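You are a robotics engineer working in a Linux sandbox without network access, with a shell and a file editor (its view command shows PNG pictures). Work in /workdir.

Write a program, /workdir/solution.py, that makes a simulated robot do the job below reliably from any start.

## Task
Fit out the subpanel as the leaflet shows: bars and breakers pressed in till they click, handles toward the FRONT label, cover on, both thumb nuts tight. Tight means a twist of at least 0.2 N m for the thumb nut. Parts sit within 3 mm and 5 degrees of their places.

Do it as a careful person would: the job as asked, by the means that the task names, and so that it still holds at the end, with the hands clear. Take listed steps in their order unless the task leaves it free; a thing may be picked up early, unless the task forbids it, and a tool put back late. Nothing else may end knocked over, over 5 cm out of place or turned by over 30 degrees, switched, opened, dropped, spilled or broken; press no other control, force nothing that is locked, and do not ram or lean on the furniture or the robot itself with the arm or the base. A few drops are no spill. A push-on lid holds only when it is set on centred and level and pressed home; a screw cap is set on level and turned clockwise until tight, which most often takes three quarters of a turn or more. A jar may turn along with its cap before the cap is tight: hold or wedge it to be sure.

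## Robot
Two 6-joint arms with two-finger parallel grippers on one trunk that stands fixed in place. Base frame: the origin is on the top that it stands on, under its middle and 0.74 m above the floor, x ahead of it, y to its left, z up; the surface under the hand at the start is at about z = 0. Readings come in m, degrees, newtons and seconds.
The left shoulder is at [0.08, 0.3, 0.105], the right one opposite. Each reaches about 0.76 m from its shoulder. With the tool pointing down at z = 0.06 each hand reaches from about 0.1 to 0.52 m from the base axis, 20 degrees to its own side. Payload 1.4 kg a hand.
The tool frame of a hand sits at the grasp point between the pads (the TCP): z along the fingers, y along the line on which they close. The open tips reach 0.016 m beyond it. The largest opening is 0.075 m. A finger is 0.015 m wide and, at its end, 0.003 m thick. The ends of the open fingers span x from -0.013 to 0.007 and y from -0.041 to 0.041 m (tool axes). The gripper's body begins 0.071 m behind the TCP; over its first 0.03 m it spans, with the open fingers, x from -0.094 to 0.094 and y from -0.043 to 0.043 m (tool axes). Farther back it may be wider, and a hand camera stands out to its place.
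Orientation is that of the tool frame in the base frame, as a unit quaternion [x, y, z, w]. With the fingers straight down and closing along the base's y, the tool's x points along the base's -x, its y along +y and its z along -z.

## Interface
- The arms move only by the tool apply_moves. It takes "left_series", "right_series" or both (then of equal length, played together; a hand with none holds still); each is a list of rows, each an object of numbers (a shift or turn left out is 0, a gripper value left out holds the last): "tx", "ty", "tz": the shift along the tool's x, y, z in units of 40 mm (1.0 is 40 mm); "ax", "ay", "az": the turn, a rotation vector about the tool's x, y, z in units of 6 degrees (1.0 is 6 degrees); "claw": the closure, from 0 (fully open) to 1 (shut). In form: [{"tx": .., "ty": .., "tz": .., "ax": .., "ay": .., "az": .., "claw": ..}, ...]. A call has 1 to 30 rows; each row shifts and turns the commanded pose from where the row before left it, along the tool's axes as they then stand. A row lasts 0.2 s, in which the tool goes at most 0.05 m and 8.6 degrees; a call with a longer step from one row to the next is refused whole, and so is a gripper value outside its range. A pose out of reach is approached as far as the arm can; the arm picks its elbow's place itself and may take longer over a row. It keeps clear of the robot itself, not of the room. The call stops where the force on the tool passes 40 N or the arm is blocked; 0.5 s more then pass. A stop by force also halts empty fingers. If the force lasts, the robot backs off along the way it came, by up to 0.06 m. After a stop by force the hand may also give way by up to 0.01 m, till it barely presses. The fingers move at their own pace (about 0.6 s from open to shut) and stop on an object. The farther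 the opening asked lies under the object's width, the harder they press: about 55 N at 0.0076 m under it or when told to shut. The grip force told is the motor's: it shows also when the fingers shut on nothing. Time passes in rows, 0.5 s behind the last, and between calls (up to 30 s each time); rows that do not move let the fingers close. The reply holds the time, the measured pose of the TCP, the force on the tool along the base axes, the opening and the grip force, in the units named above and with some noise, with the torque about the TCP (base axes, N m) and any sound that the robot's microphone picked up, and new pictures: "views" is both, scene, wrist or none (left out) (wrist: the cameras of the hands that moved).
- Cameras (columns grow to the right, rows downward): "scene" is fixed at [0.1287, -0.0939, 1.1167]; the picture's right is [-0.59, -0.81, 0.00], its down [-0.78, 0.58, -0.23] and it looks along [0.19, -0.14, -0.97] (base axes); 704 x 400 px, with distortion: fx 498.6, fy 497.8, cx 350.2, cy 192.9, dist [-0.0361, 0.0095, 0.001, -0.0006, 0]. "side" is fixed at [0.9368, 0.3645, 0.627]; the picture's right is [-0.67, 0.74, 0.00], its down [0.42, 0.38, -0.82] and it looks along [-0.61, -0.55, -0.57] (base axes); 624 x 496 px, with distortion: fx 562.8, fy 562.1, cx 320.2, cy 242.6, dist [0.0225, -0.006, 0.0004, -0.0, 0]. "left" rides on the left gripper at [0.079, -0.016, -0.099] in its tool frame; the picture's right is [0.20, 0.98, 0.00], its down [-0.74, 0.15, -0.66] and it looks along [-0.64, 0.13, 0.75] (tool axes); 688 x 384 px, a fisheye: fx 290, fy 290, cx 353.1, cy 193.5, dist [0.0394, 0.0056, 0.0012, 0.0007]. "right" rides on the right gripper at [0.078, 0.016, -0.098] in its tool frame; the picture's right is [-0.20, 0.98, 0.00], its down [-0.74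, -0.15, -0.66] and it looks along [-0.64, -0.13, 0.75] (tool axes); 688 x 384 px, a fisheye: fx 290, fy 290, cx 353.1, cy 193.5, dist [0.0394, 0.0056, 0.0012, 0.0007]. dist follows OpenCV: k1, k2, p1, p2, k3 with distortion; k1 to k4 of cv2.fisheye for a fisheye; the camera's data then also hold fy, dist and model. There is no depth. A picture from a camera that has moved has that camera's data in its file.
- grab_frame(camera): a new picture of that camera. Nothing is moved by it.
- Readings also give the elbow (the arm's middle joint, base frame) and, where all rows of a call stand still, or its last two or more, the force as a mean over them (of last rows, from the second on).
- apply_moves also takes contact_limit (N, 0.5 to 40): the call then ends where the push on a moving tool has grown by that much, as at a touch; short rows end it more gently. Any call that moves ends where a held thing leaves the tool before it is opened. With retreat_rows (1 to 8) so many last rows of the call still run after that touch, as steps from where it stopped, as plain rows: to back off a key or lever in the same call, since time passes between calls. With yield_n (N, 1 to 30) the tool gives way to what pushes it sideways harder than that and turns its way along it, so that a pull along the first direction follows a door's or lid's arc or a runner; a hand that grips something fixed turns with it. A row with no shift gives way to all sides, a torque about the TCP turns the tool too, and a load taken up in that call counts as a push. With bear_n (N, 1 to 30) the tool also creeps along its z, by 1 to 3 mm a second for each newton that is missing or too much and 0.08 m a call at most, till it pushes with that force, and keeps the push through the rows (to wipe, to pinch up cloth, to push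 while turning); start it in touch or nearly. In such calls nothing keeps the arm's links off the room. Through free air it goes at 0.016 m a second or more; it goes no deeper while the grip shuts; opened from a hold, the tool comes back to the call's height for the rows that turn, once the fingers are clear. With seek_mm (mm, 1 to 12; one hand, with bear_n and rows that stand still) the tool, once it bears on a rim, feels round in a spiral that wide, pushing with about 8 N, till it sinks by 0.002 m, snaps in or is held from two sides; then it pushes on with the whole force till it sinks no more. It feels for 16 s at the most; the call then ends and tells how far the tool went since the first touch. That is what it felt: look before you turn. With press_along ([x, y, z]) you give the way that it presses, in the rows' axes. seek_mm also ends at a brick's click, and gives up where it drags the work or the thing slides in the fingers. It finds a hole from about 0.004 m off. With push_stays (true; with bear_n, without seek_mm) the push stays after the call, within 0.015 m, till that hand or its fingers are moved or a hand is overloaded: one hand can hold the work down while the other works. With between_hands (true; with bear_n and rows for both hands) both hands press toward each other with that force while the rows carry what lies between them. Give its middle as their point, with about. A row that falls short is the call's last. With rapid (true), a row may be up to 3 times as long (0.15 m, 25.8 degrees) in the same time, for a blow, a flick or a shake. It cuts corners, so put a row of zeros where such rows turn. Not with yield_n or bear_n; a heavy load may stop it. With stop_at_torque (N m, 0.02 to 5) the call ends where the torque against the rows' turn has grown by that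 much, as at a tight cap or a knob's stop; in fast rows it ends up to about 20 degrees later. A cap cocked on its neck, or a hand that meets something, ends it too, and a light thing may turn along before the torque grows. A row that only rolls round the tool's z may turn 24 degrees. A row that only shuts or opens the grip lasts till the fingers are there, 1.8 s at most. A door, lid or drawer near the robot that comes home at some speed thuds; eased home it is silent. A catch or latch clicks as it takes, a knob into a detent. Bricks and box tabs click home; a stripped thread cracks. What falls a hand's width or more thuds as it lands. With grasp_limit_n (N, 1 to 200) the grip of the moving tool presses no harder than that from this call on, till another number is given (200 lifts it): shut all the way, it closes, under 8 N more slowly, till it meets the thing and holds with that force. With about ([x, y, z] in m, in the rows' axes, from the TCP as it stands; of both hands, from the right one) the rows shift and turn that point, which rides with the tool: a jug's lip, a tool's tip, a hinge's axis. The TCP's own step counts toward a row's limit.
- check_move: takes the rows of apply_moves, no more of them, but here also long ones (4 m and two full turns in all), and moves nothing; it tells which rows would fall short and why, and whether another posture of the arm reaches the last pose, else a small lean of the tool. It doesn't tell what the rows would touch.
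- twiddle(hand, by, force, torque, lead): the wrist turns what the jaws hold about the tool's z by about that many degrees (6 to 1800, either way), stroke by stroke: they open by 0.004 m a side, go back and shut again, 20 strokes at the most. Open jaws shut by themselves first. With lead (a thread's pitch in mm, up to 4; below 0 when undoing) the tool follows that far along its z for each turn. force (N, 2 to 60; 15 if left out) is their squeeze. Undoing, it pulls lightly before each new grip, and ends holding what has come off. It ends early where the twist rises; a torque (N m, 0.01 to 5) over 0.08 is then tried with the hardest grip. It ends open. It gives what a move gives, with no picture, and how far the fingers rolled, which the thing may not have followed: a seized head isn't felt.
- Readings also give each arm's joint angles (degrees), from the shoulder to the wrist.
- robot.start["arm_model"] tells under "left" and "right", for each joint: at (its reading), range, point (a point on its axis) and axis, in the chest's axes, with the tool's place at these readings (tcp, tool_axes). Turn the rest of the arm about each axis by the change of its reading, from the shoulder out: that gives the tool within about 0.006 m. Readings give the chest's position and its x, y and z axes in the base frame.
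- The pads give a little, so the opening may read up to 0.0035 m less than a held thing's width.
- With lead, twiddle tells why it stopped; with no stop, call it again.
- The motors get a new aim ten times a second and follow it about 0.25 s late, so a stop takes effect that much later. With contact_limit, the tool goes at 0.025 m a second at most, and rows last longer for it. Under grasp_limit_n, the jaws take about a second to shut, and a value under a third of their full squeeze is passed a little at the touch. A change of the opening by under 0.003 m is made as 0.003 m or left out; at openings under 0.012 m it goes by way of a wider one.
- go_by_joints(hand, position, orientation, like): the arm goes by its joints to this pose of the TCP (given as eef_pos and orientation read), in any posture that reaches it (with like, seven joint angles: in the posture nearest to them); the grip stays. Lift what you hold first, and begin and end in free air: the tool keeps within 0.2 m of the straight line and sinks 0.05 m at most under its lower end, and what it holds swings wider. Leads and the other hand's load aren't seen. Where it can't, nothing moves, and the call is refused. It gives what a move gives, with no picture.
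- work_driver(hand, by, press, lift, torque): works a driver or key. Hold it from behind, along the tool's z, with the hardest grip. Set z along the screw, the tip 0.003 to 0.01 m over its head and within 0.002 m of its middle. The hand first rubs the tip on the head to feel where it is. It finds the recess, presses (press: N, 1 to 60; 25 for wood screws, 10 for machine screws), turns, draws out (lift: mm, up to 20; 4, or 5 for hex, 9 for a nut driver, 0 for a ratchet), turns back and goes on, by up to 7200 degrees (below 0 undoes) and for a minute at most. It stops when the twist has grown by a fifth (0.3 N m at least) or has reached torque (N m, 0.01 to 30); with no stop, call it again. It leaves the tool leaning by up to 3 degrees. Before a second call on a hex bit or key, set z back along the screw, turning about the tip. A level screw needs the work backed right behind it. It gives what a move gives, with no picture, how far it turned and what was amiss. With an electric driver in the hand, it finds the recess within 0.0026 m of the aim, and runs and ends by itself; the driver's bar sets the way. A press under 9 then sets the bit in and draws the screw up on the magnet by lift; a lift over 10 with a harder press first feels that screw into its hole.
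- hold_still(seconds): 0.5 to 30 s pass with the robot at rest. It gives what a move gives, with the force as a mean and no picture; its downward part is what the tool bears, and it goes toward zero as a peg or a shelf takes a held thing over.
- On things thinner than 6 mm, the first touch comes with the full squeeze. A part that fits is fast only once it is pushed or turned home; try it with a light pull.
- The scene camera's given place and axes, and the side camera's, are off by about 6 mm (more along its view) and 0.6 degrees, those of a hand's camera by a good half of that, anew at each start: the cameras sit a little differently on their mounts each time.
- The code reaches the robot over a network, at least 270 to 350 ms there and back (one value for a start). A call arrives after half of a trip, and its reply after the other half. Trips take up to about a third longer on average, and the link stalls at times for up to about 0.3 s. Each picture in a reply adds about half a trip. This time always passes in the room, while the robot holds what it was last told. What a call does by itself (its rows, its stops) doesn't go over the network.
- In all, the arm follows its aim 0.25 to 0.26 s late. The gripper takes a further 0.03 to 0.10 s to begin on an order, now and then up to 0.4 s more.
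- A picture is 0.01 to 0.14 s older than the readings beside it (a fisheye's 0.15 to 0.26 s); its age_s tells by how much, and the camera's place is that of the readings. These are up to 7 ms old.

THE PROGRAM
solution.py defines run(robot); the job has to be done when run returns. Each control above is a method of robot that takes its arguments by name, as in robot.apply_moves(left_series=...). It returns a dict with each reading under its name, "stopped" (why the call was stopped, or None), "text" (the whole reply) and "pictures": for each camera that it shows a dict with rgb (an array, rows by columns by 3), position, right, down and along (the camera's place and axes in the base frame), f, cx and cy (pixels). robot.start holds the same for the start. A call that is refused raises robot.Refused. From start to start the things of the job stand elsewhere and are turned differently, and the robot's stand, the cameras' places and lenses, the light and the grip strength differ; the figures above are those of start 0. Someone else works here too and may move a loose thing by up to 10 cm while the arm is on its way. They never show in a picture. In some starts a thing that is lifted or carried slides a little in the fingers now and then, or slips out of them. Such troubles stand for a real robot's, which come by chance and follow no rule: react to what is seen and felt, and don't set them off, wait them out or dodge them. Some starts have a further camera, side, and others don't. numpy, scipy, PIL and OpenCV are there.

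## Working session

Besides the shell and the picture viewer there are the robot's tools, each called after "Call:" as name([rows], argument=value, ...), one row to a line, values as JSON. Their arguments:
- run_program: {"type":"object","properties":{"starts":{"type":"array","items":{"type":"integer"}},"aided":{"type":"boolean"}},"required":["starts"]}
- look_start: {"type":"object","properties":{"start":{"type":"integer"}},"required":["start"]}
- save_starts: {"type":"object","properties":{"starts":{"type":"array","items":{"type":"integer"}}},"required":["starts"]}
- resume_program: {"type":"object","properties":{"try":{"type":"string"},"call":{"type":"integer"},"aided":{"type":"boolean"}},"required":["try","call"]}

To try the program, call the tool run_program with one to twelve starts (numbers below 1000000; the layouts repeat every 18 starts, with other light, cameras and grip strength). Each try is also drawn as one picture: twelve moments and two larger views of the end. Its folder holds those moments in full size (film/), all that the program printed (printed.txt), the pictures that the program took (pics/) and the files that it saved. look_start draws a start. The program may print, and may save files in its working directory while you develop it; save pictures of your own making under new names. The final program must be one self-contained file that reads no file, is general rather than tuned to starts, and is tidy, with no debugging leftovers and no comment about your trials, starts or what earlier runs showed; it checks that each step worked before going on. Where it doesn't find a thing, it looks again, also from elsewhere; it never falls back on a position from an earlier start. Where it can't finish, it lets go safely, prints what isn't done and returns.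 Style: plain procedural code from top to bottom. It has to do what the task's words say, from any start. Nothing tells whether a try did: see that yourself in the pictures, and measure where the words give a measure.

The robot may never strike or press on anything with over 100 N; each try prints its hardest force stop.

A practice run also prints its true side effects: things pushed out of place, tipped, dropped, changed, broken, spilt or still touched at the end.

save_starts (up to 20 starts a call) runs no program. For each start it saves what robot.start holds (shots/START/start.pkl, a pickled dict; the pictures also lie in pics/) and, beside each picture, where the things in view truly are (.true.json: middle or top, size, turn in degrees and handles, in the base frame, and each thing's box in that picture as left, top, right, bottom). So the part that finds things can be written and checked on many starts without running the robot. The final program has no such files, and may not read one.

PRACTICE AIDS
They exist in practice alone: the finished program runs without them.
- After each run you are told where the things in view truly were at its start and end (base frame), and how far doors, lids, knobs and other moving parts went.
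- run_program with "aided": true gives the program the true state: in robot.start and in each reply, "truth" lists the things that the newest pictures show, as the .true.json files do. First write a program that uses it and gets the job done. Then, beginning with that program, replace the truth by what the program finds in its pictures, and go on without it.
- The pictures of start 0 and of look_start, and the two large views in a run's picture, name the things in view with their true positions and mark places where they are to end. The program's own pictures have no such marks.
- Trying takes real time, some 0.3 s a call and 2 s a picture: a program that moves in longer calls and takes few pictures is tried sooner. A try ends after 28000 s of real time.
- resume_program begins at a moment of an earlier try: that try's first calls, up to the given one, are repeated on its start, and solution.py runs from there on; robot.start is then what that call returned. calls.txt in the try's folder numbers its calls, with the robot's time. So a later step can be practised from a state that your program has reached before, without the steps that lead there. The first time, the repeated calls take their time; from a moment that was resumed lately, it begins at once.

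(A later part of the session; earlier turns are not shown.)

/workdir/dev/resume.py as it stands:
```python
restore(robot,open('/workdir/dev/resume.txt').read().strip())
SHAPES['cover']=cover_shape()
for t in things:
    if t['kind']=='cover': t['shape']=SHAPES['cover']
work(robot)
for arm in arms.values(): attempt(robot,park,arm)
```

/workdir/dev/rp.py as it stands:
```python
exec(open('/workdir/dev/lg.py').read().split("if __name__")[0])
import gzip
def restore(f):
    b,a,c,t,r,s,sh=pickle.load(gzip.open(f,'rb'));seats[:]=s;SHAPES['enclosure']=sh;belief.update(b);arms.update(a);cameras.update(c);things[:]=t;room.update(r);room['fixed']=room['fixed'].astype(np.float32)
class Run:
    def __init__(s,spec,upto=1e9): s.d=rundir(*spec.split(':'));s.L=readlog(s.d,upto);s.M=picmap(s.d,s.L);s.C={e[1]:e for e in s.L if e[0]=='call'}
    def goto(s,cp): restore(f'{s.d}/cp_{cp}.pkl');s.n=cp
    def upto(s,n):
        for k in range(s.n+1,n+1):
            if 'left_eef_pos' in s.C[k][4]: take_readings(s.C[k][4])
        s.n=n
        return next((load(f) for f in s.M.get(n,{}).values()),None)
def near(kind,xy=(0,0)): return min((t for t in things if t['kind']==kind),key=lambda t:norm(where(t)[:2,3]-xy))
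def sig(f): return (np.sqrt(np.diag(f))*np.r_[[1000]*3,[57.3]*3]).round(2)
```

```bash
cd /workdir; cat src/40_*.py; cat exp/fl1.py; cat dev/trace.py dev/drops.py dev/hooks.py
```

```text
# ---------------------------------------------------------------- seeing

MODEL_ERROR = spread(0.2, 0.2, 0.2, 0.1, 0.1, 0.1)
FISHEYE_RADIUS = 335
GOOD_FIT, SURE_FIT = 0.42, 0.52


def project(picture, points):
    """Pixels of points given in the camera's frame."""
    x, y, z = np.moveaxis(np.asarray(points), -1, 0)
    k = picture["dist"]
    if picture["model"] == "fisheye":
        radius = np.hypot(x, y) + 1e-12
        angle = np.arctan2(radius, z)
        t = angle * angle
        scale = angle * (1 + t * (k[0] + t * (k[1] + t * (k[2] + t * k[3])))) / radius
        u, v = x * scale, y * scale
    else:
        a, b = np.clip(x / np.maximum(z, 1e-3), -2, 2), np.clip(y / np.maximum(z, 1e-3), -2, 2)
        r = a * a + b * b
        scale = 1 + r * (k[0] + r * (k[1] + r * k[4]))
        u = a * scale + 2 * k[2] * a * b + k[3] * (r + 2 * a * a)
        v = b * scale + k[2] * (r + 2 * b * b) + 2 * k[3] * a * b
    return np.stack([picture["f"] * u + picture["cx"], picture["fy"] * v + picture["cy"]], -1)


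def sight_lines(picture, pixels):
    """Unit rays, in the camera's frame, through pixels."""
    centre, focal = np.array([picture["cx"], picture["cy"]]), np.array([picture["f"], picture["fy"]])
    flat = (pixels - centre) / focal
    for _ in range(4):
        if picture["model"] == "fisheye":
            angle = norm(flat, axis=-1, keepdims=True)
            rays = np.concatenate([flat * np.sinc(angle / np.pi), np.cos(angle)], -1)
        else:
            rays = np.concatenate([flat, np.ones_like(flat[..., :1])], -1)
        flat = flat + 0.93 * (pixels - project(picture, rays)) / focal
    return rays / norm(rays, axis=-1, keepdims=True)


def in_picture(picture, pixels, margin=4):
    height, width = picture["rgb"].shape[:2]
    u, v = np.moveaxis(pixels, -1, 0)
    inside = (u > margin) & (u < width - 1 - margin) & (v > margin) & (v < height - 1 - margin)
    if picture["model"] == "fisheye":
        inside &= np.hypot(u - picture["cx"], v - picture["cy"]) < FISHEYE_RADIUS - margin
    return inside


def scenery(camera, without=()):
    """The grippers and the known things, each with its pose in the camera; and the table's pose there."""
    from_base = inv(where(camera))
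    frames = [f for f in [*arms.values(), *things] if not f.get("lost") and not any(f is w for w in without)]
    return {"table": from_base, "bodies": [(frame, from_base @ where(frame)) for frame in frames]}


def cast(scene, rays):
    """For each ray: the distance to what it meets, which body and solid that is, its colour and its normal."""
    up = scene["table"][:3, Z]
    depth = (up @ scene["table"][:3, 3]) / np.minimum(rays @ up, -1e-3) + 2e-4
    body, part = np.full(len(rays), -1), np.full(len(rays), -1)
    colour, normal = np.tile(np.array(TABLE, float), (len(rays), 1)), np.tile(up, (len(rays), 1))
    for number, (frame, pose) in enumerate(scene["bodies"]):
        shape, eye = frame["shape"], inv(pose)[:3, 3]
        local = rays @ pose[:3, :3]
        near = np.flatnonzero(passes_near(local, (shape["middle"] - eye)[None], shape["radius"])[:, 0])
        hits = passes_near(local[near], shape["middles"] - eye, shape["radii"])
        for k in np.flatnonzero(hits.any(0)):
            planes, i = shape["solids"][k]["planes"], near[hits[:, k]]
            rate = local[i] @ planes[:, :3].T + 1e-12
            reach = -(planes[:, :3] @ eye + planes[:, 3]) / rate
            entries = np.where(rate < 0, reach, -np.inf)
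            entry = entries.max(1)
            met = (entry < np.where(rate > 0, reach, np.inf).min(1)) & (entry > 0) & (entry < depth[i])
            i = i[met]
            depth[i], body[i], part[i], colour[i] = entry[met], number, k, shape["solids"][k]["colour"]
            normal[i] = planes[entries[met].argmax(1), :3] @ pose[:3, :3].T
    return depth, body, part, colour, normal


def passes_near(rays, centres, radii):
    """Which rays meet which spheres."""
    outside = (centres ** 2).sum(1) - radii ** 2
    return rays @ centres.T > np.where(outside > 0, np.sqrt(np.abs(outside)), -9.0)


def outline(picture, scene, frame, pose, gap=3.0):
    """Points on the frame's edges that should show in the picture, with the change of colour across each.

    Where that change is slight or one side is a mirror, its sign can't be foretold. Brass keeps only its hue,
    and silver only that it is bluer than the table where it faces up.
    """
    shape = frame["shape"]
    scene = {"table": scene["table"], "bodies": [(frame, pose)] + [b for b in scene["bodies"] if b[0] is not frame]}
    ends = project(picture, transform(pose, shape["edges"]))
    lengths = norm(ends[:, 1] - ends[:, 0], axis=1)
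    counts = np.clip(np.round(lengths / gap), lengths > 0.7, 150).astype(int)
    edge = np.repeat(np.arange(len(counts)), counts)
    along = (np.arange(len(edge)) - np.repeat(np.cumsum(counts) - counts, counts) + 0.5) / counts[edge]
    run = shape["edges"][edge, 1] - shape["edges"][edge, 0]
    points = shape["edges"][edge, 0] + run * along[:, None]
    seen = transform(pose, points)
    pixels = project(picture, seen)
    inside = in_picture(picture, pixels) & (seen[:, Z] > 0.01)
    points, run, seen, pixels, edge = (a[inside] for a in (points, run, seen, pixels, edge))
    across = (project(picture, transform(pose, points + run * 1e-3)) - pixels)[:, ::-1] * (1, -1)
    across /= norm(across, axis=1, keepdims=True) + 1e-12
    step = 1.2 if picture["model"] == "fisheye" else 0.6
    rays = sight_lines(picture, np.concatenate([pixels - step * across, pixels + step * across, pixels]))
    depth, body, part, colour, normal = (a.reshape(3, len(points), *a.shape[1:]) for a in cast(scene, rays))
    distance = norm(seen, axis=1)
    own = (body[:2] == 0) & (part[:2] == shape["owner"][edge])
    grippers = [k for k, (other, _) in enumerate(scene["bodies"]) if k and "joints" in other]
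    shown = (depth[2] > distance - 0.0012) & own.any(0) & (own | (depth[:2] > distance - 0.012)).all(0)
    shown &= ~np.isin(body, grippers).any(0)
    mirror, upward = (colour[:2] == SILVER).all(-1), normal @ scene["table"][:3, Z]
    rim = mirror.any(0) & ((body[0] != body[1]) | (part[0] != part[1]))
    bluer = np.diff(1.0 * (mirror & (upward[:2] > 0.7)), axis=0)[0] * ((body[:2] < 0) | mirror).all(0)
    bluer *= shape["radii"][shape["owner"][edge]] > 0.01
    repainted = (np.abs(colour[0] - colour[1]).max(1) > 10) | (body[0] != body[1]) | rim
    shown &= repainted | ((normal[0] * normal[1]).sum(1) < 0.7)
    if "joints" in frame:
        shown &= (body[:2] != 0).any(0) & (points[:, Z] > -0.03)
    lit = colour * (0.72 + 0.28 * upward)[..., None]
    contrast = lit[1] - lit[0]
    contrast -= 0.75 * contrast.mean(1, keepdims=True) * (colour[:2] == BRASS).all(-1).any(0)[:, None]
    strength = norm(contrast, axis=1)
    trust = np.clip(strength / 80, np.maximum(0.3 + 0.2 * rim, 0.7 * np.abs(bluer)), 1)
    edges = {"points": points, "pixels": pixels, "across": across, "trust": trust, "bluer": bluer,
             "hue": contrast / (strength[:, None] + 1e-6), "signed": strength > 60 + 70 * mirror.any(0)}
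    return {key: values[shown] for key, values in edges.items()}


def pixel_slopes(picture, pose, points):
    """How each point's pixel moves with each entry of a twist in the thing's own frame."""
    here = project(picture, transform(pose, points))
    return np.stack([(project(picture, transform(pose @ from_twist(step * 1e-5), points)) - here) / 1e-5
                     for step in np.eye(6)], -1)


def blueness(colours):
    """How blue colours are, in light or in shade."""
    return colours @ np.float32((-0.5, -0.5, 1)) / (colours.mean(-1) + 25)


def colour_slopes(picture, blur):
    """The picture's gradients at one blur: of its colours, relative to the local brightness, and of its blueness."""
    if ("slopes", blur) not in picture:
        soft = cv2.GaussianBlur(picture["rgb"].astype(np.float32), (0, 0), blur)
        light, blue = soft.mean(2, keepdims=True) + 25, 6 * blueness(soft)
        both = [np.dstack([cv2.Sobel(soft, -1, *way) / light, cv2.Sobel(blue, -1, *way)]) for way in ((1, 0), (0, 1))]
        picture["slopes", blur] = np.dstack(both).reshape(-1, 8) * (blur * 0.31)
    return picture["slopes", blur]


def edge_scores(picture, edges, pixels, blur):
    """How well the picture's gradients agree with each edge point, for many sets of pixels to lay them on."""
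    height, width = picture["rgb"].shape[:2]
    by_blue, across = edges["bluer"] != 0, edges["across"]
    hue = np.c_[np.where(edges["signed"][:, None], edges["hue"], 0.58) * ~by_blue[:, None], edges["bluer"]]
    wanted = np.concatenate([hue * across[:, :1], hue * across[:, 1:]], 1).astype(np.float32)
    u, v = np.moveaxis(np.clip(np.rint(pixels), 0, (width - 1, height - 1)).astype(np.int32), -1, 0)
    found = np.einsum("knc,nc->kn", colour_slopes(picture, blur)[v * width + u], wanted)
    return np.where(edges["signed"] | by_blue, np.clip(found, -0.1, 0.45), np.minimum(np.abs(found), 0.25))


def search(picture, edges, slopes, tries):
    """Annealed random search for the unit-normal parameters that lay the edges best on the picture's."""
    random = np.random.default_rng(0)
    chosen = random.permutation(np.flatnonzero(edges["trust"] >= min(0.55, np.quantile(edges["trust"], 0.7))))[:200]
    edges = {key: values[chosen] for key, values in edges.items()}
    across, slopes = edges["across"], slopes[chosen]
    moves = np.einsum("nc,ncp->np", across, slopes)
    guesses = np.r_[np.zeros((1, 6)), random.normal(size=(tries, 6))]
    finest = np.clip(np.sqrt((moves ** 2).sum(1).mean()) / 2, 1.3, 3.0)
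    for stage, blur in enumerate(np.minimum([3, 3, 2, 2, 1.3, 1.3], np.ceil(finest) if finest > 1.3 else 1.3)):
        pixels = edges["pixels"] + (guesses @ slopes.reshape(-1, 6).T).reshape(len(guesses), -1, 2)
        score = edge_scores(picture, edges, pixels, blur).mean(1) - 0.002 * (guesses ** 2).sum(1)
        best = guesses[np.argsort(-score)[:30 - 5 * stage]]
        scatter = np.linalg.cholesky(inv(3 * np.eye(6) + moves.T @ moves / len(moves) * 3.7 / blur ** 2))
        copies = np.repeat(best, 400 // len(best), 0)
        guesses = np.r_[best, copies + random.normal(size=copies.shape) @ scatter.T]
    return best[0]


def match_edges(picture, edges, reach):
    """For each edge point: how far across it the picture's edge lies, and how clear that edge is (0 to 1)."""
    if "soft" not in picture:
        picture["soft"] = cv2.GaussianBlur(picture["rgb"].astype(np.float32), (0, 0), 0.6)
    steps = np.arange(-reach - 0.5, reach + 0.51, 0.5)
    across = edges["across"][:, None]
    line = edges["pixels"][:, None] + across * steps[:, None]
    profile = sum(cv2.remap(picture["soft"], (line + aside * across[..., ::-1] * (1, -1)).astype(np.float32), None,
                            cv2.INTER_LINEAR, borderMode=cv2.BORDER_REPLICATE) for aside in (-1, 0, 1)) / 3
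    change = profile[:, 2:] - profile[:, :-2]
    response = np.where(edges["signed"][:, None], np.einsum("nsc,nc->ns", change, edges["hue"]), norm(change, axis=2))
    response /= profile[:, 1:-1].mean(2) + 25
    before, middle, after = response[:, :-2], response[:, 1:-1], response[:, 2:]
    peaks = (middle >= after) & (middle > before)
    best = np.where(peaks, middle * np.exp(-(steps[2:-2] / reach) ** 2), -1).argmax(1)[:, None]
    a, b, c, peak = (np.take_along_axis(v, best, 1)[:, 0] for v in (before, middle, after, peaks))
    offset = steps[2:-2][best[:, 0]] + 0.5 * np.clip(0.5 * (a - c) / np.minimum(a - 2 * b + c, -1e-6), -0.5, 0.5)
    return offset, np.clip((b - 0.03) / 0.12, 0, 1) * peak


def fit_pose(picture, scene, frame, guess, prior):
    """The pose in the camera at which the frame's edges agree best with the picture and with the prior.

    Its "support" is the share of the edges that the picture confirms. None if too little of it is in view.
    """
    gap = np.clip(frame["shape"]["radius"] * picture["f"] / norm(transform(guess, frame["shape"]["middle"])) / 35, 1.5, 5)
    pose, edges = guess, outline(picture, scene, frame, guess, gap)
    if len(edges["points"]) < 20:
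        return None
    scatter = np.linalg.cholesky(prior) * 1.3
    slopes = pixel_slopes(picture, pose, edges["points"]) @ scatter
    doubt = np.sqrt((slopes ** 2).sum((1, 2)).mean())
    if doubt > 1.5:
        pose = pose @ from_twist(scatter @ search(picture, edges, slopes, int(np.clip(15 * doubt ** 2, 300, 3000))))
    firmness = inv(prior)
    for reach in (3.0, 2.0, 1.5):
        if doubt > 1.5 and reach > 1.5:
            edges = outline(picture, scene, frame, pose, gap)
            if len(edges["points"]) < 20:
                return None
        edges["pixels"] = project(picture, transform(pose, edges["points"]))
        offset, clarity = match_edges(picture, edges, reach)
        trust = edges["trust"]
        moves = np.einsum("nc,ncp->np", edges["across"], pixel_slopes(picture, pose, edges["points"]))
        strayed, step = to_twist(inv(guess) @ pose), np.zeros(6)
        for _ in range(4):
            miss = offset - moves @ step
            weight = trust * clarity / (1 + (3 * miss / reach) ** 2)
            information = moves.T * weight * min(1, 40 / max(weight.sum(), 1)) / 0.4 ** 2
            step = np.linalg.solve(information @ moves + firmness, information @ offset - firmness @ strayed)
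        pose = pose @ from_twist(step)
    agreed = np.minimum(2 * clarity, 1) * (np.abs(offset - moves @ step) < 0.8)
    if edges["bluer"].any():
        tinted = np.clip(edge_scores(picture, edges, edges["pixels"][None], 1.3)[0] / 0.15, 0, 1)
        agreed = np.where(edges["bluer"], (agreed + tinted) / 2, agreed)
    strayed = to_twist(inv(guess) @ pose)
    return {"pose": pose, "prior": prior, "posterior": inv(information @ moves + firmness),
            "support": agreed @ trust ** 2 / (trust ** 2).sum(), "count": (trust ** 2).sum() * gap,
            "surprise": np.sqrt(strayed @ firmness @ strayed), "edges": edges, "agreed": agreed}


def measure(picture, camera, frame, slack=0.0):
    """Fit a frame where the filter expects it, give or take some slack."""
    guess, slope = relative(frame, camera)
    prior = slope @ belief["covariance"] @ slope.T + MODEL_ERROR + slack
    return fit_pose(picture, scenery(camera), frame, guess, prior)


def sight(picture, camera, frame, slack=None):
    """Measure a frame and, if the fit is good, learn from it. Returns the fit, or None if it isn't in view.

    With slack, a frame that fits clearly better a little off its place is taken to have slid there.
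    """
    fit = measure(picture, camera, frame)
    if fit and slack is not None and (fit["support"] < 0.85 or fit["surprise"] > 4):
        slid = measure(picture, camera, frame, slack)
        if slid and slid["support"] > max(fit["support"] + 0.06 * (fit["surprise"] < 4), SURE_FIT):
            loosen(frame, slack)
            fit = slid
    if fit:
        fit["good"] = fit["support"] > GOOD_FIT - 0.1 * (frame.get("kind") == "enclosure") and fit["surprise"] < 6
        if fit["good"]:
            learn(frame, camera, fit)
    return fit


exec(open('/workdir/dev/rp.py').read())
def alts(part):
    k=part['kind'];m=shift(*part['shape']['middle'])
    turns=(0,180) if k=='nut' else (0,90,180,270)
    out=[]
    for a in turns:
        pose=where(part)@m@spin(X,a)@inv(m)
        st=max(stances_for2(k),key=lambda s:s[Z,:3]@pose[Z,:3]);out.append((a,levelled(pose,st)))
    return out
def stances_for2(k):
    turns=[spin(X,a) for a in (0,90,180,270)]+[spin(Y,90),spin(Y,-90)]
    corners = [transform(turn, SHAPES[k]["points"]) for turn in turns]
    return [shift(*-(c.max(0) + c.min(0))[:2] / 2, -c[:, Z].min()) @ turn for turn, c in zip(turns, corners)]
def test(pic,cam,part):
    res=[]
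    for a,pose in alts(part):
        g={'shape':part['shape']};scene=scenery(cam,[part])
        prior=on_table(pose,2.5,0.01 if is_round(part['kind'],pose) else 3)+spread(1.5,1.5,1.5,.7,.7,.7)
        f=fit_pose(pic,scene,g,inv(where(cam))@pose,prior)
        res.append(f"{a}: {f['support']:.2f}/{f['count']:.0f}={f['count']*(f['support']-.45):.0f}" if f else f'{a}: -')
    return '  '.join(res)
for spec in sys.argv[1:]:
    R=Run(spec);lines=open(R.d+'/trace.txt').read().split('\n')
    cps=sorted(int(f.split('_')[-1][:-4]) for f in glob.glob(R.d+'/cp_*.pkl'))
    for i,l in enumerate(lines):
        m=re.match(r'\[(\d+)\] == (nut|brass|silver) st(\d) \[\s*(-?\d+)\s+(-?\d+)\] (\w+)',l)
        if not m: continue
        cp=int(m[1]);hand=m[6]
        if cp not in cps: continue
        looks=[]
        for l2 in lines[i+1:]:
            m2=re.match(r'\[(\d+)\] +(\w+)',l2)
            if not m2 or m2[2]!='look': 
                if m2 and m2[2] in('down','width'): break
                if '==' in l2: break
                continue
            looks.append(int(m2[1]))
        R.goto(cp);part=near(m[2],np.array([int(m[4]),int(m[5])])/1000)
        for c in looks[:3]:
            pic=R.upto(c);cam=cameras[hand];sight(pic,cam,arms[hand]);sight(pic,cam,part,slack_of(part))
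            print(spec,c,m[2],'st',m[3],'d%.0f'%(1000*norm(relative(part,cam)[0][:3,3])),test(pic,cam,part))
import traceback as _tb, glob as _gl
_T0=_tm.time();_LAST={};_CAP=[4200]
def say(*a):
    with open('trace.txt','a') as o: print(f'[{_N[0]}]',*a,file=o)
def checkpoint(name):
    r=dict(room,fixed=room['fixed'].astype(np.float16))
    import gzip;_pk.dump((belief,arms,cameras,things,r,seats,SHAPES['enclosure']),gzip.open(f'cp_{_N[0]}.pkl','wb',1))
def restore(robot,f):
    import gzip;b,a,c,t,r,s,sh=_pk.load(gzip.open(f,'rb'));seats[:]=s;SHAPES['enclosure']=sh;belief.update(b);arms.update(a);cameras.update(c);things[:]=t;room.update(r);room['fixed']=room['fixed'].astype(np.float32);[a.setdefault('latched',False) for a in arms.values()]
    if robot is not None and 'left_eef_pos' in robot.start: take_readings(robot.start)
def stance_of(k,T): return int(np.argmax([st[2,:3]@T[2,:3] for st in STANCES[k]]))
def xy(T): return (T[:2,3]*1000).round().astype(int)
def r1(v): return np.round(v,1).tolist()
def wrap(name,before=None,after=None):
    f=globals()[name]
    def g(*a,**k):
        if before: before(*a,**k)
        r=f(*a,**k)
        if after: after(r,*a,**k)
        return r
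    globals()[name]=g
def _plan(robot,p):
    checkpoint('');part=p['part'];g=p['grasp']
    say(f"== {part['kind']} st{stance_of(part['kind'],where(part))} {xy(where(part))} {p['arm']['hand']} g{g['number']}/{apart(p['approach'],g['pose'])[1]:.0f} cost {p['cost']:.1f} real {_tm.time()-_T0:.0f} cpu {_tm.process_time():.0f} t {_LAST.get('t',0):.0f}")
wrap('pick',_plan)
wrap('survey',lambda r:(checkpoint(''),say('== survey',missing_kinds())),lambda o,r:say('surveyed, missing',missing_kinds(),f"real {_tm.time()-_T0:.0f}"))
wrap('adopt',None,lambda t,view,f:say('found',f['kind'],t['kind'],stance_of(f['kind'],f['stance']),stance_of(t['kind'],where(t)),xy(where(t)@shift(*t['shape']['middle'])),f"su {f['support']:.2f} sc {f['score']:.2f}"))
wrap('choose_goal',None,lambda g,a:(checkpoint(''),say(' goal',[s is g['seat'] for s in seats].index(True) if g['seat'] else f"table st{stance_of(a['holds']['kind'],g['pose'])} {xy(g['pose'])}",'in hand',r1(mm(a['holds']['pose']@a['grasp']['pose'])))))
wrap('look',None,lambda r,robot,arm,wanted=():wanted and say('  look',' '.join(f"{t['kind'][:3]} {f['support']:.2f}/{f['surprise']:.1f}/{f['count']:.0f}{'' if f['good'] else ' BAD'}" if f else t['kind'][:3]+' NONE' for t,f in zip(wanted,r[1]))))
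wrap('offset_from',None,lambda r,*a:say('  off',r1(np.r_[r[:3]*1000,np.degrees(r[3:])])))
wrap('close_on',lambda robot,arm,part,grasp,*a:say('  down',r1(mm(inv(where(part)@grasp['pose'])@where(arm)))),lambda r,robot,arm,*a:say('  width',arm['width']))
wrap('bear_on',None,lambda r,robot,arm,poses,force,*a,**k:say('  bear',r1(force),'F',r.get(arm['hand']+'_force'),'off',r1(mm(inv(where(enclosure())@np.reshape(poses,(-1,4,4))[-1])@where(arm['holds'])))))
wrap('lose',lambda t:say('LOST',t['kind'],(where(t)[:3,3]*1000).round()))
wrap('draw_back',lambda r:(checkpoint(''),say('== draw back')))
wrap('inspect',lambda r,p,roll:say('  inspect',(p*1000).round(),roll))
wrap('tighten',lambda *a:(checkpoint(''),say('== tighten')))
_take=take_readings
def take_readings(r):
    _take(r);_LAST['t']=r['t']
    for l in r.get('text','').splitlines():
        if (l.split(':')[0] not in r or 'out of reach' in l or l.startswith('heard') or l.startswith('stopped')) and not l.startswith('chest') and 'joints allow' not in l and l.strip(): say('  >>',l[:170])
    if _tm.time()-_T0>_CAP[0]: raise SystemExit
_print=print
def print(*a,**k):
    _print(*a,**k)
    if 'file' not in k: say('PRINT',*a)
_run=run
def run(robot):
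    robot=_Spy(robot)
    try:
        if robot.start.get('t',1)>0:
            exec(open('/workdir/dev/resume.py').read(),globals(),dict(robot=robot))
        else: _run(robot)
    except SystemExit: say('CAP')
    except Exception:
        say(_tb.format_exc());raise
    finally: checkpoint('');say(f"END real {_tm.time()-_T0:.0f} cpu {_tm.process_time():.0f} t {_LAST.get('t',0):.0f}")
_move=move
def move(robot,arm,way,step=.035,load=None,**k):
    r=_move(robot,arm,way,step,load,**k)
    if "stop_at_torque" in k or (k.get("still")==2 and load is not None): say('  twist',None if load is None else r1(load[5]*10),'j6',r1(arm['joints'][5]),r[arm['hand']+'_wrist_torque'],r[arm['hand']+'_force'],'w',arm['width'],[r1(mm(s['part']['pose'])[:3]) for s in seats if s['kind']=='nut' and s['part'] and not s['done']])
    return r
# practice only: let parts fall and photograph them
import os as _os
def drop(robot,kind,spot,rng,base=None):
    steps=[s['step'] for s in seats]
    for s in seats: s['step']=0
    try:
        plan=choose_plan([p for p in loose_parts() if family(p['kind'])==kind or p['kind']==kind])
        if not plan: say('no plan for',kind);return
        pick(robot,plan)
    finally:
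        for s,k in zip(seats,steps): s['step']=k
    arm=plan['arm'];part=arm['holds'];base=where(enclosure()) if base is None else base
    place=transform(base,(*spot,0));pose=where(part)
    for trial in range(30):
        yaw=np.degrees(np.arctan2(base[1,0],base[0,0])-np.arctan2(pose[1,0],pose[0,0]))*rng.uniform(.3,1)*(trial<20)+rng.normal()*(3 if kind=='cover' else 12)
        goal=shift(*place[:2],0.085)@spin(Z,yaw)@shift(*-pose[:3,3]*(1,1,0)-(0,0,transform(pose,part['shape']['points'])[:,Z].min()))@where(arm)
        if room_in_joints(joints_for(arm,goal))>3 and find_way(arm,goal) is not None: break
        if trial>10: place[:2]+=.08*(shoulder(arm['hand'])[:2]+(.2,0)-place[:2])
    travel(robot,arm,goal)
    d=rng.normal(size=2);d*=.02/norm(d)
    glide(robot,arm,shift(*-d,0)@where(arm),.02)
    try: send(robot,arm,[shift(*d*k,0)@arm['aim'] for k in (1,2,3)],claw=claw_for(arm['width']+.012))
    except Setback: pass
    if arm['holds']: lose(part)
    say('== DROPPED',part['kind'],(where(part)[:3,3]*1000).round());checkpoint('')
    draw_back(robot)
    at=where(part)[:2,3]
    for roll in (0,70,-70,130,-130):
        for a in sorted(arms.values(),key=lambda a:norm(at-shoulder(a['hand'])[:2])):
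            if visit(robot,a,at+rng.normal(size=2)*.015,roll): say('  VIEW',a['hand'],roll);checkpoint('');break
    overview(robot);say('  OVERVIEW');checkpoint('');room['surveyed']=True
def _run(robot):
    n=int(_os.getcwd().split('start')[-1]);rng=np.random.default_rng(n);k=(n-44)%12
    set_up(robot.start);seats[:]=list_seats();room["fixed"]=np.full(MAP_SIZE,UNSEEN_HEIGHT,np.float32)
    for hand,arm in arms.items(): sight(robot.start["pictures"][hand],cameras[hand],arm)
    survey(robot)
    goal=(0,0,2,2,6,6,10,10,13,13,14,14)[k];idle=0
    while sum(s['done'] for s in seats)<goal and idle<8:
        if not attempt(robot,advance): attempt(robot,draw_back);idle+=1
    y=lambda:rng.uniform(-.07,.07);cover=next((where(t) for t in loose_parts() if t['kind']=='cover'),None)
    if k<2: todo=[('brass',(-.1,y()),None),('silver',(.1,y()),None),('nut',(0,y()),None),('nut',(.1,y()/2),cover),('breaker',(-.08,-.03),cover)]
    elif k<8: todo=[('breaker',(x+rng.normal()*.01,y()),None) for x in (.12,0,-.12)]+[('green',(0,-.05),cover)]*(k<4)
    elif k<10: todo=[('cover',(rng.normal()*.015,(.03,.09)[k%2]),None)]
    else: todo=[('nut',(x,y()),None) for x in (-.1,.1)]
    for kind,spot,base in todo:
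        if not attempt(robot,drop,kind,spot,rng,base):
            attempt(robot,draw_back);attempt(robot,overview);room['surveyed']=True
_CAP[0]=2400

# ================= development hooks =================
import pickle as _pk, time as _tm
np.set_printoptions(precision=2,suppress=True,linewidth=200)
_LOG=[];_N=[0];_FITS=[]
def mm(T): t=to_twist(T);return np.r_[t[:3]*1000,np.degrees(t[3:])].round(2)
def kind_of(t):
    n=t['name']
    return n.split()[0] if 'breaker' in n or 'bar' in n else 'enclosure' if 'enclosure' in n else 'cover' if 'cover' in n else 'nut' if 'nut' in n else None
def tpose(t,flip=0):
    R=spin(Z,t['yaw'])
    if t['tilt']>45: R=R@(spin(X,90 if flip else -90) if 'bar' in t['name'] else spin(Y,90 if flip else -90))
    return shift(*t['centre'])@R@shift(z=-t['size'][2]/2)
class _Spy:
    def __init__(s,robot): s._r=robot;s.start=robot.start;s.Refused=robot.Refused;_pk.dump(('start',{a:b for a,b in robot.start.items() if a!='pictures'}),open('log.pkl','ab'))
    def __getattr__(s,name):
        f=getattr(s._r,name)
        def g(**k):
            r=f(**k);_N[0]+=1
            for c,p in r.get('pictures',{}).items(): p['call']=_N[0];p['name']=c
            with open('log.pkl','ab') as o: _pk.dump(('call',_N[0],name,k,dict({a:b for a,b in r.items() if a!='pictures'},cams=list(r.get('pictures',{})))),o)
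            return r
        return g
_sight=sight
def sight(picture,camera,frame,*a,**k):
    fit=_sight(picture,camera,frame,*a,**k)
    if fit:
        with open('log.pkl','ab') as o: _pk.dump(('fit',picture.get('call',0),picture.get('name'),frame.get('kind','hand'),dict(fit,edges=dict(points=fit['edges']['points'].astype(np.float32)))),o)
    return fit
```

```bash
cd /workdir; cat src/30_*.py src/50_*.py
```

```text
# ---------------------------------------------------------------- what is believed
# A frame has a pose in its parent (None: the base) and six entries in the filter for that pose's
# error. An arm's tool frame also has the joints' errors: for each joint an offset, and gains on
# its gravity torque, on the sign of that torque and on the side of its backlash.

JOINT_ERROR_MEAN = np.array([[0, 0, 0, 0, 0, 0], [0, .07, 0, .33, .3, 0], [0, 0, 0, .07, .22, .1],
                             [-.1, -.02, -.02, -.03, -.05, -.01]])
JOINT_ERROR_SIGMA = np.array([[1, .8, .8, 2.5, 2.5, 3], [0, .04, .06, .12, .4, .1], [0, .05, .05, .1, .15, .25],
                              [.04, .02, .02, .03, .03, .03]])
TOOL_WANDER = spread(1.0, 1.0, 0.8, 0.2, 0.2, 0.25)

belief = {"covariance": np.zeros((0, 0)), "frames": []}
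arms = {}
cameras = {}
things = []
seats = []


def grow_filter(covariance):
    """Make room in the filter for new errors and return their indices."""
    old, new = len(belief["covariance"]), len(covariance)
    belief["covariance"] = np.pad(belief["covariance"], (0, new))
    belief["covariance"][old:, old:] = covariance
    return np.arange(old, old + new)


def new_frame(parent, pose, covariance, **more):
    frame = {"parent": parent, "pose": pose, "at": grow_filter(covariance), **more}
    belief["frames"].append(frame)
    return frame


def reset_frame(frame, parent, pose, covariance):
    """Put a frame somewhere else and forget what was known about it."""
    frame.update(parent=parent, pose=pose)
    belief["covariance"][frame["at"]] = belief["covariance"][:, frame["at"]] = 0
    loosen(frame, covariance)


def loosen(frame, covariance):
    belief["covariance"][np.ix_(frame["at"], frame["at"])] += covariance


def on_table(pose, millimetres, degrees):
    """Covariance, in its own frame, of a thing that may slide and turn on the table."""
    to_own = adjoint(inv(pose) @ shift(*pose[:3, 3]))
    return to_own @ spread(millimetres, millimetres, 0.15, 0.1, 0.1, degrees) @ to_own.T


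def about_tcp(pose, *sigmas):
    """Covariance, in its own frame, of a held thing that may shift along and turn about the tool's axes."""
    to_own = adjoint(inv(pose))
    return to_own @ spread(*sigmas) @ to_own.T


def joint_features(arm, joints):
    torque = gravity_torques(links(arm["hand"], joints))
    return np.array([np.ones(6), torque, np.tanh(torque / 0.15), arm["lash"]])


def locate(frame):
    """Pose of a frame in the base, and its base-frame twist for each error in the filter."""
    if frame is None:
        return np.eye(4), np.zeros((6, len(belief["covariance"])))
    pose, slope = locate(frame["parent"])
    if "joints" in frame:
        features = frame["features"]
        chain = links(frame["hand"], frame["joints"] + (frame["errors"] * features).sum(0))
        twists = np.radians(adjoint(pose) @ joint_twists(chain))
        slope[:, frame["errors_at"]] = (twists[:, None] * features).reshape(6, -1)
        pose = pose @ chain[-1]
    pose = pose @ frame["pose"]
    slope[:, frame["at"]] = adjoint(pose)
    return pose, slope


def where(frame):
    return locate(frame)[0]


def correct(errors):
    for frame in belief["frames"]:
        frame["pose"] = frame["pose"] @ from_twist(errors[frame["at"]])
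        if "joints" in frame:
            frame["errors"] = frame["errors"] + errors[frame["errors_at"]].reshape(4, 6)


def relative(frame, camera):
    """Pose of a frame in a camera, and its twist in its own axes for each error in the filter."""
    (pose, slope), (eye, eye_slope) = locate(frame), locate(camera)
    return inv(eye) @ pose, adjoint(inv(pose)) @ (slope - eye_slope)


def learn(frame, camera, fit):
    """Take a fitted pose of a frame in a camera into the filter."""
    slope = relative(frame, camera)[1]
    gain = belief["covariance"] @ slope.T @ inv(fit["prior"])
    covariance = belief["covariance"] - gain @ (fit["prior"] - fit["posterior"]) @ gain.T
    belief["covariance"] = (covariance + covariance.T) / 2
    for _ in range(2):
        correct(gain @ to_twist(inv(relative(frame, camera)[0]) @ fit["pose"]))


def read_tool(reply, hand):
    pose = shift(*reply[hand + "_eef_pos"])
    pose[:3, :3] = Rotation.from_quat(reply[hand + "_orientation"]).as_matrix()
    return pose


def read_joints(reply, hand):
    """Joint angles from the readings, with their rounding evened out against the tool's pose."""
    told, side = reply[hand + "_joint angles"], SIDE[hand]
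    joints = np.array([-side * told[0], told[1], told[3], told[4], side * (told[5] - 90), -side * told[6]])
    tool, read = forward(hand, joints), read_tool(reply, hand)
    miss = np.r_[read[:3, 3] - tool[:3, 3], to_twist(read @ inv(tool))[3:], np.zeros(6)]
    weight = np.repeat([1 / 6e-5, 1 / 9e-4, 1 / 7e-4, 1 / 7e-4], 3)
    slope = np.r_[jacobian(hand, joints), np.eye(6)]
    return joints + np.degrees(np.linalg.lstsq(slope * weight[:, None], miss * weight, rcond=None)[0])


def picture_pose(picture):
    pose = shift(*picture["position"])
    u, _, v = np.linalg.svd(np.array([picture["right"], picture["down"], picture["along"]]).T)
    pose[:3, :3] = u @ v
    return pose


def set_up(start):
    """Begin the filter with both arms and all cameras as they are read at the start."""
    belief.update(covariance=np.zeros((0, 0)), frames=[])
    things.clear()
    cameras.clear()
    for hand in SIDE:
        foot = shift(*shoulder(hand)[:2])
        about_foot = adjoint(foot)
        base = new_frame(None, foot @ spin(Y, -0.8) @ inv(foot),
                         about_foot @ spread(8, 4, 2, 0.3, 0.7, 0.2) @ about_foot.T)
        arm = arms[hand] = new_frame(base, np.eye(4), TOOL_WANDER, hand=hand, joints=read_joints(start, hand),
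                                     errors=JOINT_ERROR_MEAN.copy(), lash=np.zeros(6), sag=np.zeros(6),
                                     aim=read_tool(start, hand), adrift=True, holds=None, grasp=None, latched=False,
                                     width=None)
        arm["errors_at"] = grow_filter(np.diag(JOINT_ERROR_SIGMA.ravel() ** 2))
    for name, picture in start["pictures"].items():
        if name in arms:
            mount = inv(read_tool(start, name)) @ picture_pose(picture)
            cameras[name] = new_frame(arms[name], mount, spread(2.5, 2.5, 5, 0.35, 0.35, 0.35))
        else:
            cameras[name] = new_frame(None, picture_pose(picture), spread(5, 5, 10, 0.5, 0.5, 0.5))
    take_readings(start)


def take_readings(reply):
    """Follow the arms to their new readings; what was known of a tool's wander fades as it moves."""
    for hand, arm in arms.items():
        joints = read_joints(reply, hand)
        distance, angle = apart(forward(hand, arm["joints"]), forward(hand, joints))
        kept = np.exp(-distance / 0.15 - angle / 45)
        belief["covariance"][arm["at"]] *= kept
        belief["covariance"][:, arm["at"]] *= kept
        loosen(arm, (1 - kept ** 2) * TOOL_WANDER)
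        arm["pose"] = from_twist(kept * to_twist(arm["pose"]))
        arm["lash"] = np.clip(arm["lash"] + (joints - arm["joints"]) / 0.1, -1, 1)
        arm.update(joints=joints, features=joint_features(arm, joints), told=reply[hand + "_joint angles"])
        width = reply[hand + "_width"]
        if arm["width"] is None or abs(width - arm["width"]) > 2e-4:
            arm.update(width=width, shape=gripper_shape(width))


def joints_for(arm, pose):
    """The joint readings at which the tool truly has this pose (or these poses, near each other)."""
    joints = inverse(arm["hand"], inv(arm["parent"]["pose"]) @ pose @ inv(arm["pose"]))
    flat = joints.reshape(-1, 6)
    reached = flat[np.isfinite(flat).all(1)]
    features = joint_features(arm, reached[len(reached) // 2]) if len(reached) else arm["features"]
    return joints - (arm["errors"] * features).sum(0)


def tool_at(arm, joints):
    """The true poses of the tool at these joint readings."""
    offset = (arm["errors"] * arm["features"]).sum(0)
    return arm["parent"]["pose"] @ forward(arm["hand"], joints + offset) @ arm["pose"]


# ---------------------------------------------------------------- room to move in

CELL = 0.002
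MAP_CORNER = np.array([-0.3, -0.9])
MAP_SIZE = (560, 860)
room = {"fixed": np.zeros(MAP_SIZE, np.float32), "calibrated": False, "surveyed": False,
        "ground": [],  # places where things have been seen to stand
        "shunned": [],  # places where setting a part down has failed
        "in vain": [],  # places where a look found nothing
        "refuted": []}  # kinds and places of finds that a closer look did not bear out


def cells(points):
    """Map indices under points."""
    index = np.rint(np.nan_to_num((points[..., :2] - MAP_CORNER) / CELL)).astype(int)
    return np.clip(index[..., 0], 0, MAP_SIZE[0] - 1), np.clip(index[..., 1], 0, MAP_SIZE[1] - 1)


def draw_blocks(blocks):
    """Height map of convex blocks, each given by its corners."""
    heights = np.zeros(MAP_SIZE, np.float32)
    for corners in sorted(blocks, key=lambda c: c[:, Z].max()):
        footprint = cv2.convexHull(np.rint((corners[:, :2] - MAP_CORNER)[:, ::-1] / CELL * 16).astype(np.int32))
        cv2.fillConvexPoly(heights, footprint, float(corners[:, Z].max()), shift=4)
    return heights


def pillar(place, radius, height):
    """The corners of a round block."""
    return np.c_[circle(radius, 12) + place, np.full(12, height)]


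def widen(heights, radius):
    size = 2 * round(radius / CELL) + 1
    return cv2.dilate(heights, cv2.getStructuringElement(cv2.MORPH_ELLIPSE, (size, size)))


def map_things(without=None):
    """The heights of the known things."""
    blocks = []
    for thing in things:
        if thing is not without and not thing["lost"] and not is_held(thing):
            pose = where(thing)
            blocks += [transform(pose, s["points"]) for s in thing["shape"]["solids"]]
    return draw_blocks(blocks)


def height_map(without=None):
    """The heights of all that stands on the table."""
    return np.maximum(room["fixed"], map_things(without))


def is_held(thing):
    return any(arm["holds"] is thing for arm in arms.values())


def hand_points(hand, width):
    """Points, in the tool frame, on the fingers, the gripper's body, its motor and its camera."""
    depths = [section[0] for section in FINGER_SECTIONS]
    points = []
    for z in (15.9, 10, 3, -4, -11, -18, -25, -32, -39, -45):
        x0, x1, y0, y1 = (np.interp(-z, np.negative(depths), [section[i][j] for section in FINGER_SECTIONS])
                          for i in (1, 2) for j in (0, 1))
        outline = [(x, y1) for x in np.linspace(x0, x1, int((x1 - x0) / 18) + 2)] + [(x0, y0)] * (z < -20)
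        points += [(x, s * (500 * width + y), z) for x, y in outline for s in (-1, 1)]
    points += [(x, s * (500 * width + y), -51)
               for x in (-96, -87, -78, -69, -45, -20, 7) for y in (3, 13, 24) for s in (-1, 1)]
    points += itertools.product((-94, -41, 12), np.linspace(-45, 45, 7), (-71,))
    points += itertools.product((-94, -60), (-45, 0, 45), (-101,))
    points += [(a - 44, b, z) for a, b in circle(38, 8) for z in (-130, -165, -200)]
    points += itertools.product((66, 98), -16 * SIDE[hand] + np.array([-15, 15]), (-88, -122))
    points += [(x, -10 * SIDE[hand], -104) for x in (15, 40)]
    return np.array(points) / 1000


def part_points(shape):
    """Points spread along a shape's longer edges."""
    points = []
    for a, b in shape["edges"]:
        if norm(b - a) > 0.008:
            points += list(np.linspace(a, b, int(norm(b - a) / 0.02) + 2))
    return np.array(points)[np.unique(np.round(np.array(points) / 0.008), axis=0, return_index=True)[1]]


def load_points(arm, width):
    """Points, in the tool frame, on a hand and on what it holds."""
    part = arm["holds"]
    held = transform(part["pose"], part_points(part["shape"])) if part else np.zeros((0, 3))
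    return np.r_[hand_points(arm["hand"], width), held]


def headroom(heights, poses, points):
    """For each pose, the least height of the points over what is under them."""
    placed = transform(poses, points)
    return (placed[..., Z] - heights[cells(placed)]).min(-1)


def arm_headroom(arm, joints, heights):
    """The same for the forearm and the wrist."""
    chain = links(arm["hand"], joints)
    elbow, wrist, hand = (chain[k][..., :3, 3] for k in (2, 3, 4))
    placed = np.stack([hand, wrist, (2 * wrist + elbow) / 3, (wrist + 2 * elbow) / 3], -2)
    outside = norm(placed[..., :2] - shoulder(arm["hand"])[:2], axis=-1) > 0.12
    return np.where(outside, placed[..., Z] - 0.045 - heights[cells(placed)], 1.0).min(-1)


def self_clearance(arm, joints, points):
    """How much farther the hand's points are from the upper arm and the shoulder than the robot demands."""
    chain = links(arm["hand"], joints)
    x, y, z = np.moveaxis(transform(inv(chain[1]) @ chain[-1], points), -1, 0)
    along = np.clip(z, 0, UPPER_ARM)
    return (np.sqrt(x * x + y * y + (z - along) ** 2) - 0.058 + 0.2 * np.minimum(along, 0.1)).min(-1)


def raised(arm, pose, rise):
    """Joint readings with the tool so much higher, leaning outward only as far as it must; None if it can't be."""
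    outward = pose[:2, 3] - shoulder(arm["hand"])[:2]
    heading = spin(Z, np.degrees(np.arctan2(outward[1], outward[0])))
    leans = heading @ spin(Y, -np.arange(0.0, min(60, 1 + 400 * rise), 1.5)) @ inv(heading)
    joints = joints_for(arm, shift(*pose[:3, 3] + (0, 0, rise)) @ leans @ shift(*-pose[:3, 3]) @ pose)
    fine = np.flatnonzero(room_in_joints(joints) > (1.5 if rise else -2))
    return joints[fine[0]] if len(fine) else None


def between(start, end, step=0.015, turn=4.0):
    """Poses along the straight way from one pose to another, without the first."""
    distance, angle = apart(start, end)
    twist = to_twist(inv(start) @ end)
    count = int(max(distance / step, angle / turn)) + 1
    return np.array([start @ from_twist(twist * k / count) for k in range(1, count + 1)])


def swing(start, end):
    """Joint readings along the straight way between two of them."""
    return np.linspace(start, end, int((np.abs(end - start) / (2, 2, 2, 4, 4, 6)).max()) + 2)


def room_along(arm, way, heights, points):
    """The least room that the arm and its load have on a way."""
    return min(headroom(heights, tool_at(arm, way), points).min(), arm_headroom(arm, way, heights).min(),
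               0.015 + self_clearance(arm, way, points).min())


def column(arm, pose, rise):
    """Joint readings for the tool ever higher over a pose, from this rise on, as far as the joints allow."""
    steps = (raised(arm, pose, height) for height in np.arange(rise, 0.36, 0.015))
    return list(itertools.takewhile(lambda joints: joints is not None, steps))


def level_way(arm, up, down, heights, points):
    """A way up one column, straight across and down the other, as low as is safe; with the room on it."""
    levels = [tool_at(arm, np.array(steps))[:, Z, 3] for steps in (up, down)]
    best, best_room = None, -np.inf
    for level in np.arange(min(levels[0][0], levels[1][0]), 0.4, 0.015):
        i, j = (np.abs(steps - level).argmin() for steps in levels)
        across = swing(up[i], down[j])
        spare = room_along(arm, across, heights, points)
        if spare > best_room:
            best, best_room = [*up[:i], *across, *down[:j][::-1]], spare
        if best_room > 0.02:
            break
    return best, best_room


def detour(arm, up, down, heights, points):
    """The same by way of a posture aside, for where something tall is in the way."""
    middle = (up[0] + down[0]) / 2
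    middle[1:5] = 5, 90, 55, 0
    asides = middle + np.random.default_rng(0).uniform(-1, 1, (100, 6)) * (35, 30, 35, 30, 25, 40)
    best, best_room = None, -np.inf
    for aside in asides[(room_in_joints(asides) > 3) & (tool_at(arm, asides)[:, Z, 3] < 0.35)]:
        if best_room < min(0.02, room_along(arm, aside[None], heights, points)):
            rooms = [[min(room_along(arm, swing(joints, aside), heights, points), 0.021) for joints in steps[::2]]
                     for steps in (up, down)]
            i, j = (2 * np.argmax(spares) for spares in rooms)
            if min(map(max, rooms)) > best_room:
                best = [*up[:i], *swing(up[i], aside), *swing(aside, down[j]), *down[:j][::-1]]
                best_room = min(map(max, rooms))
    return best, best_room


def find_way(arm, goal, rise=0.0):
    """Joint readings that take the tool up, across and down to so much above a goal; None if no way is clear."""
    up, down = column(arm, where(arm), 0.0), column(arm, goal, rise)
    heights, points = height_map(), load_points(arm, arm["width"])
    for margin, planner in itertools.product((0.016, 0.006), (level_way, detour)) if up and down else ():
        way, spare = planner(arm, up, down, widen(heights, margin), points)
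        if spare > 0.004:
            return np.array(way[1:])
    return None
```

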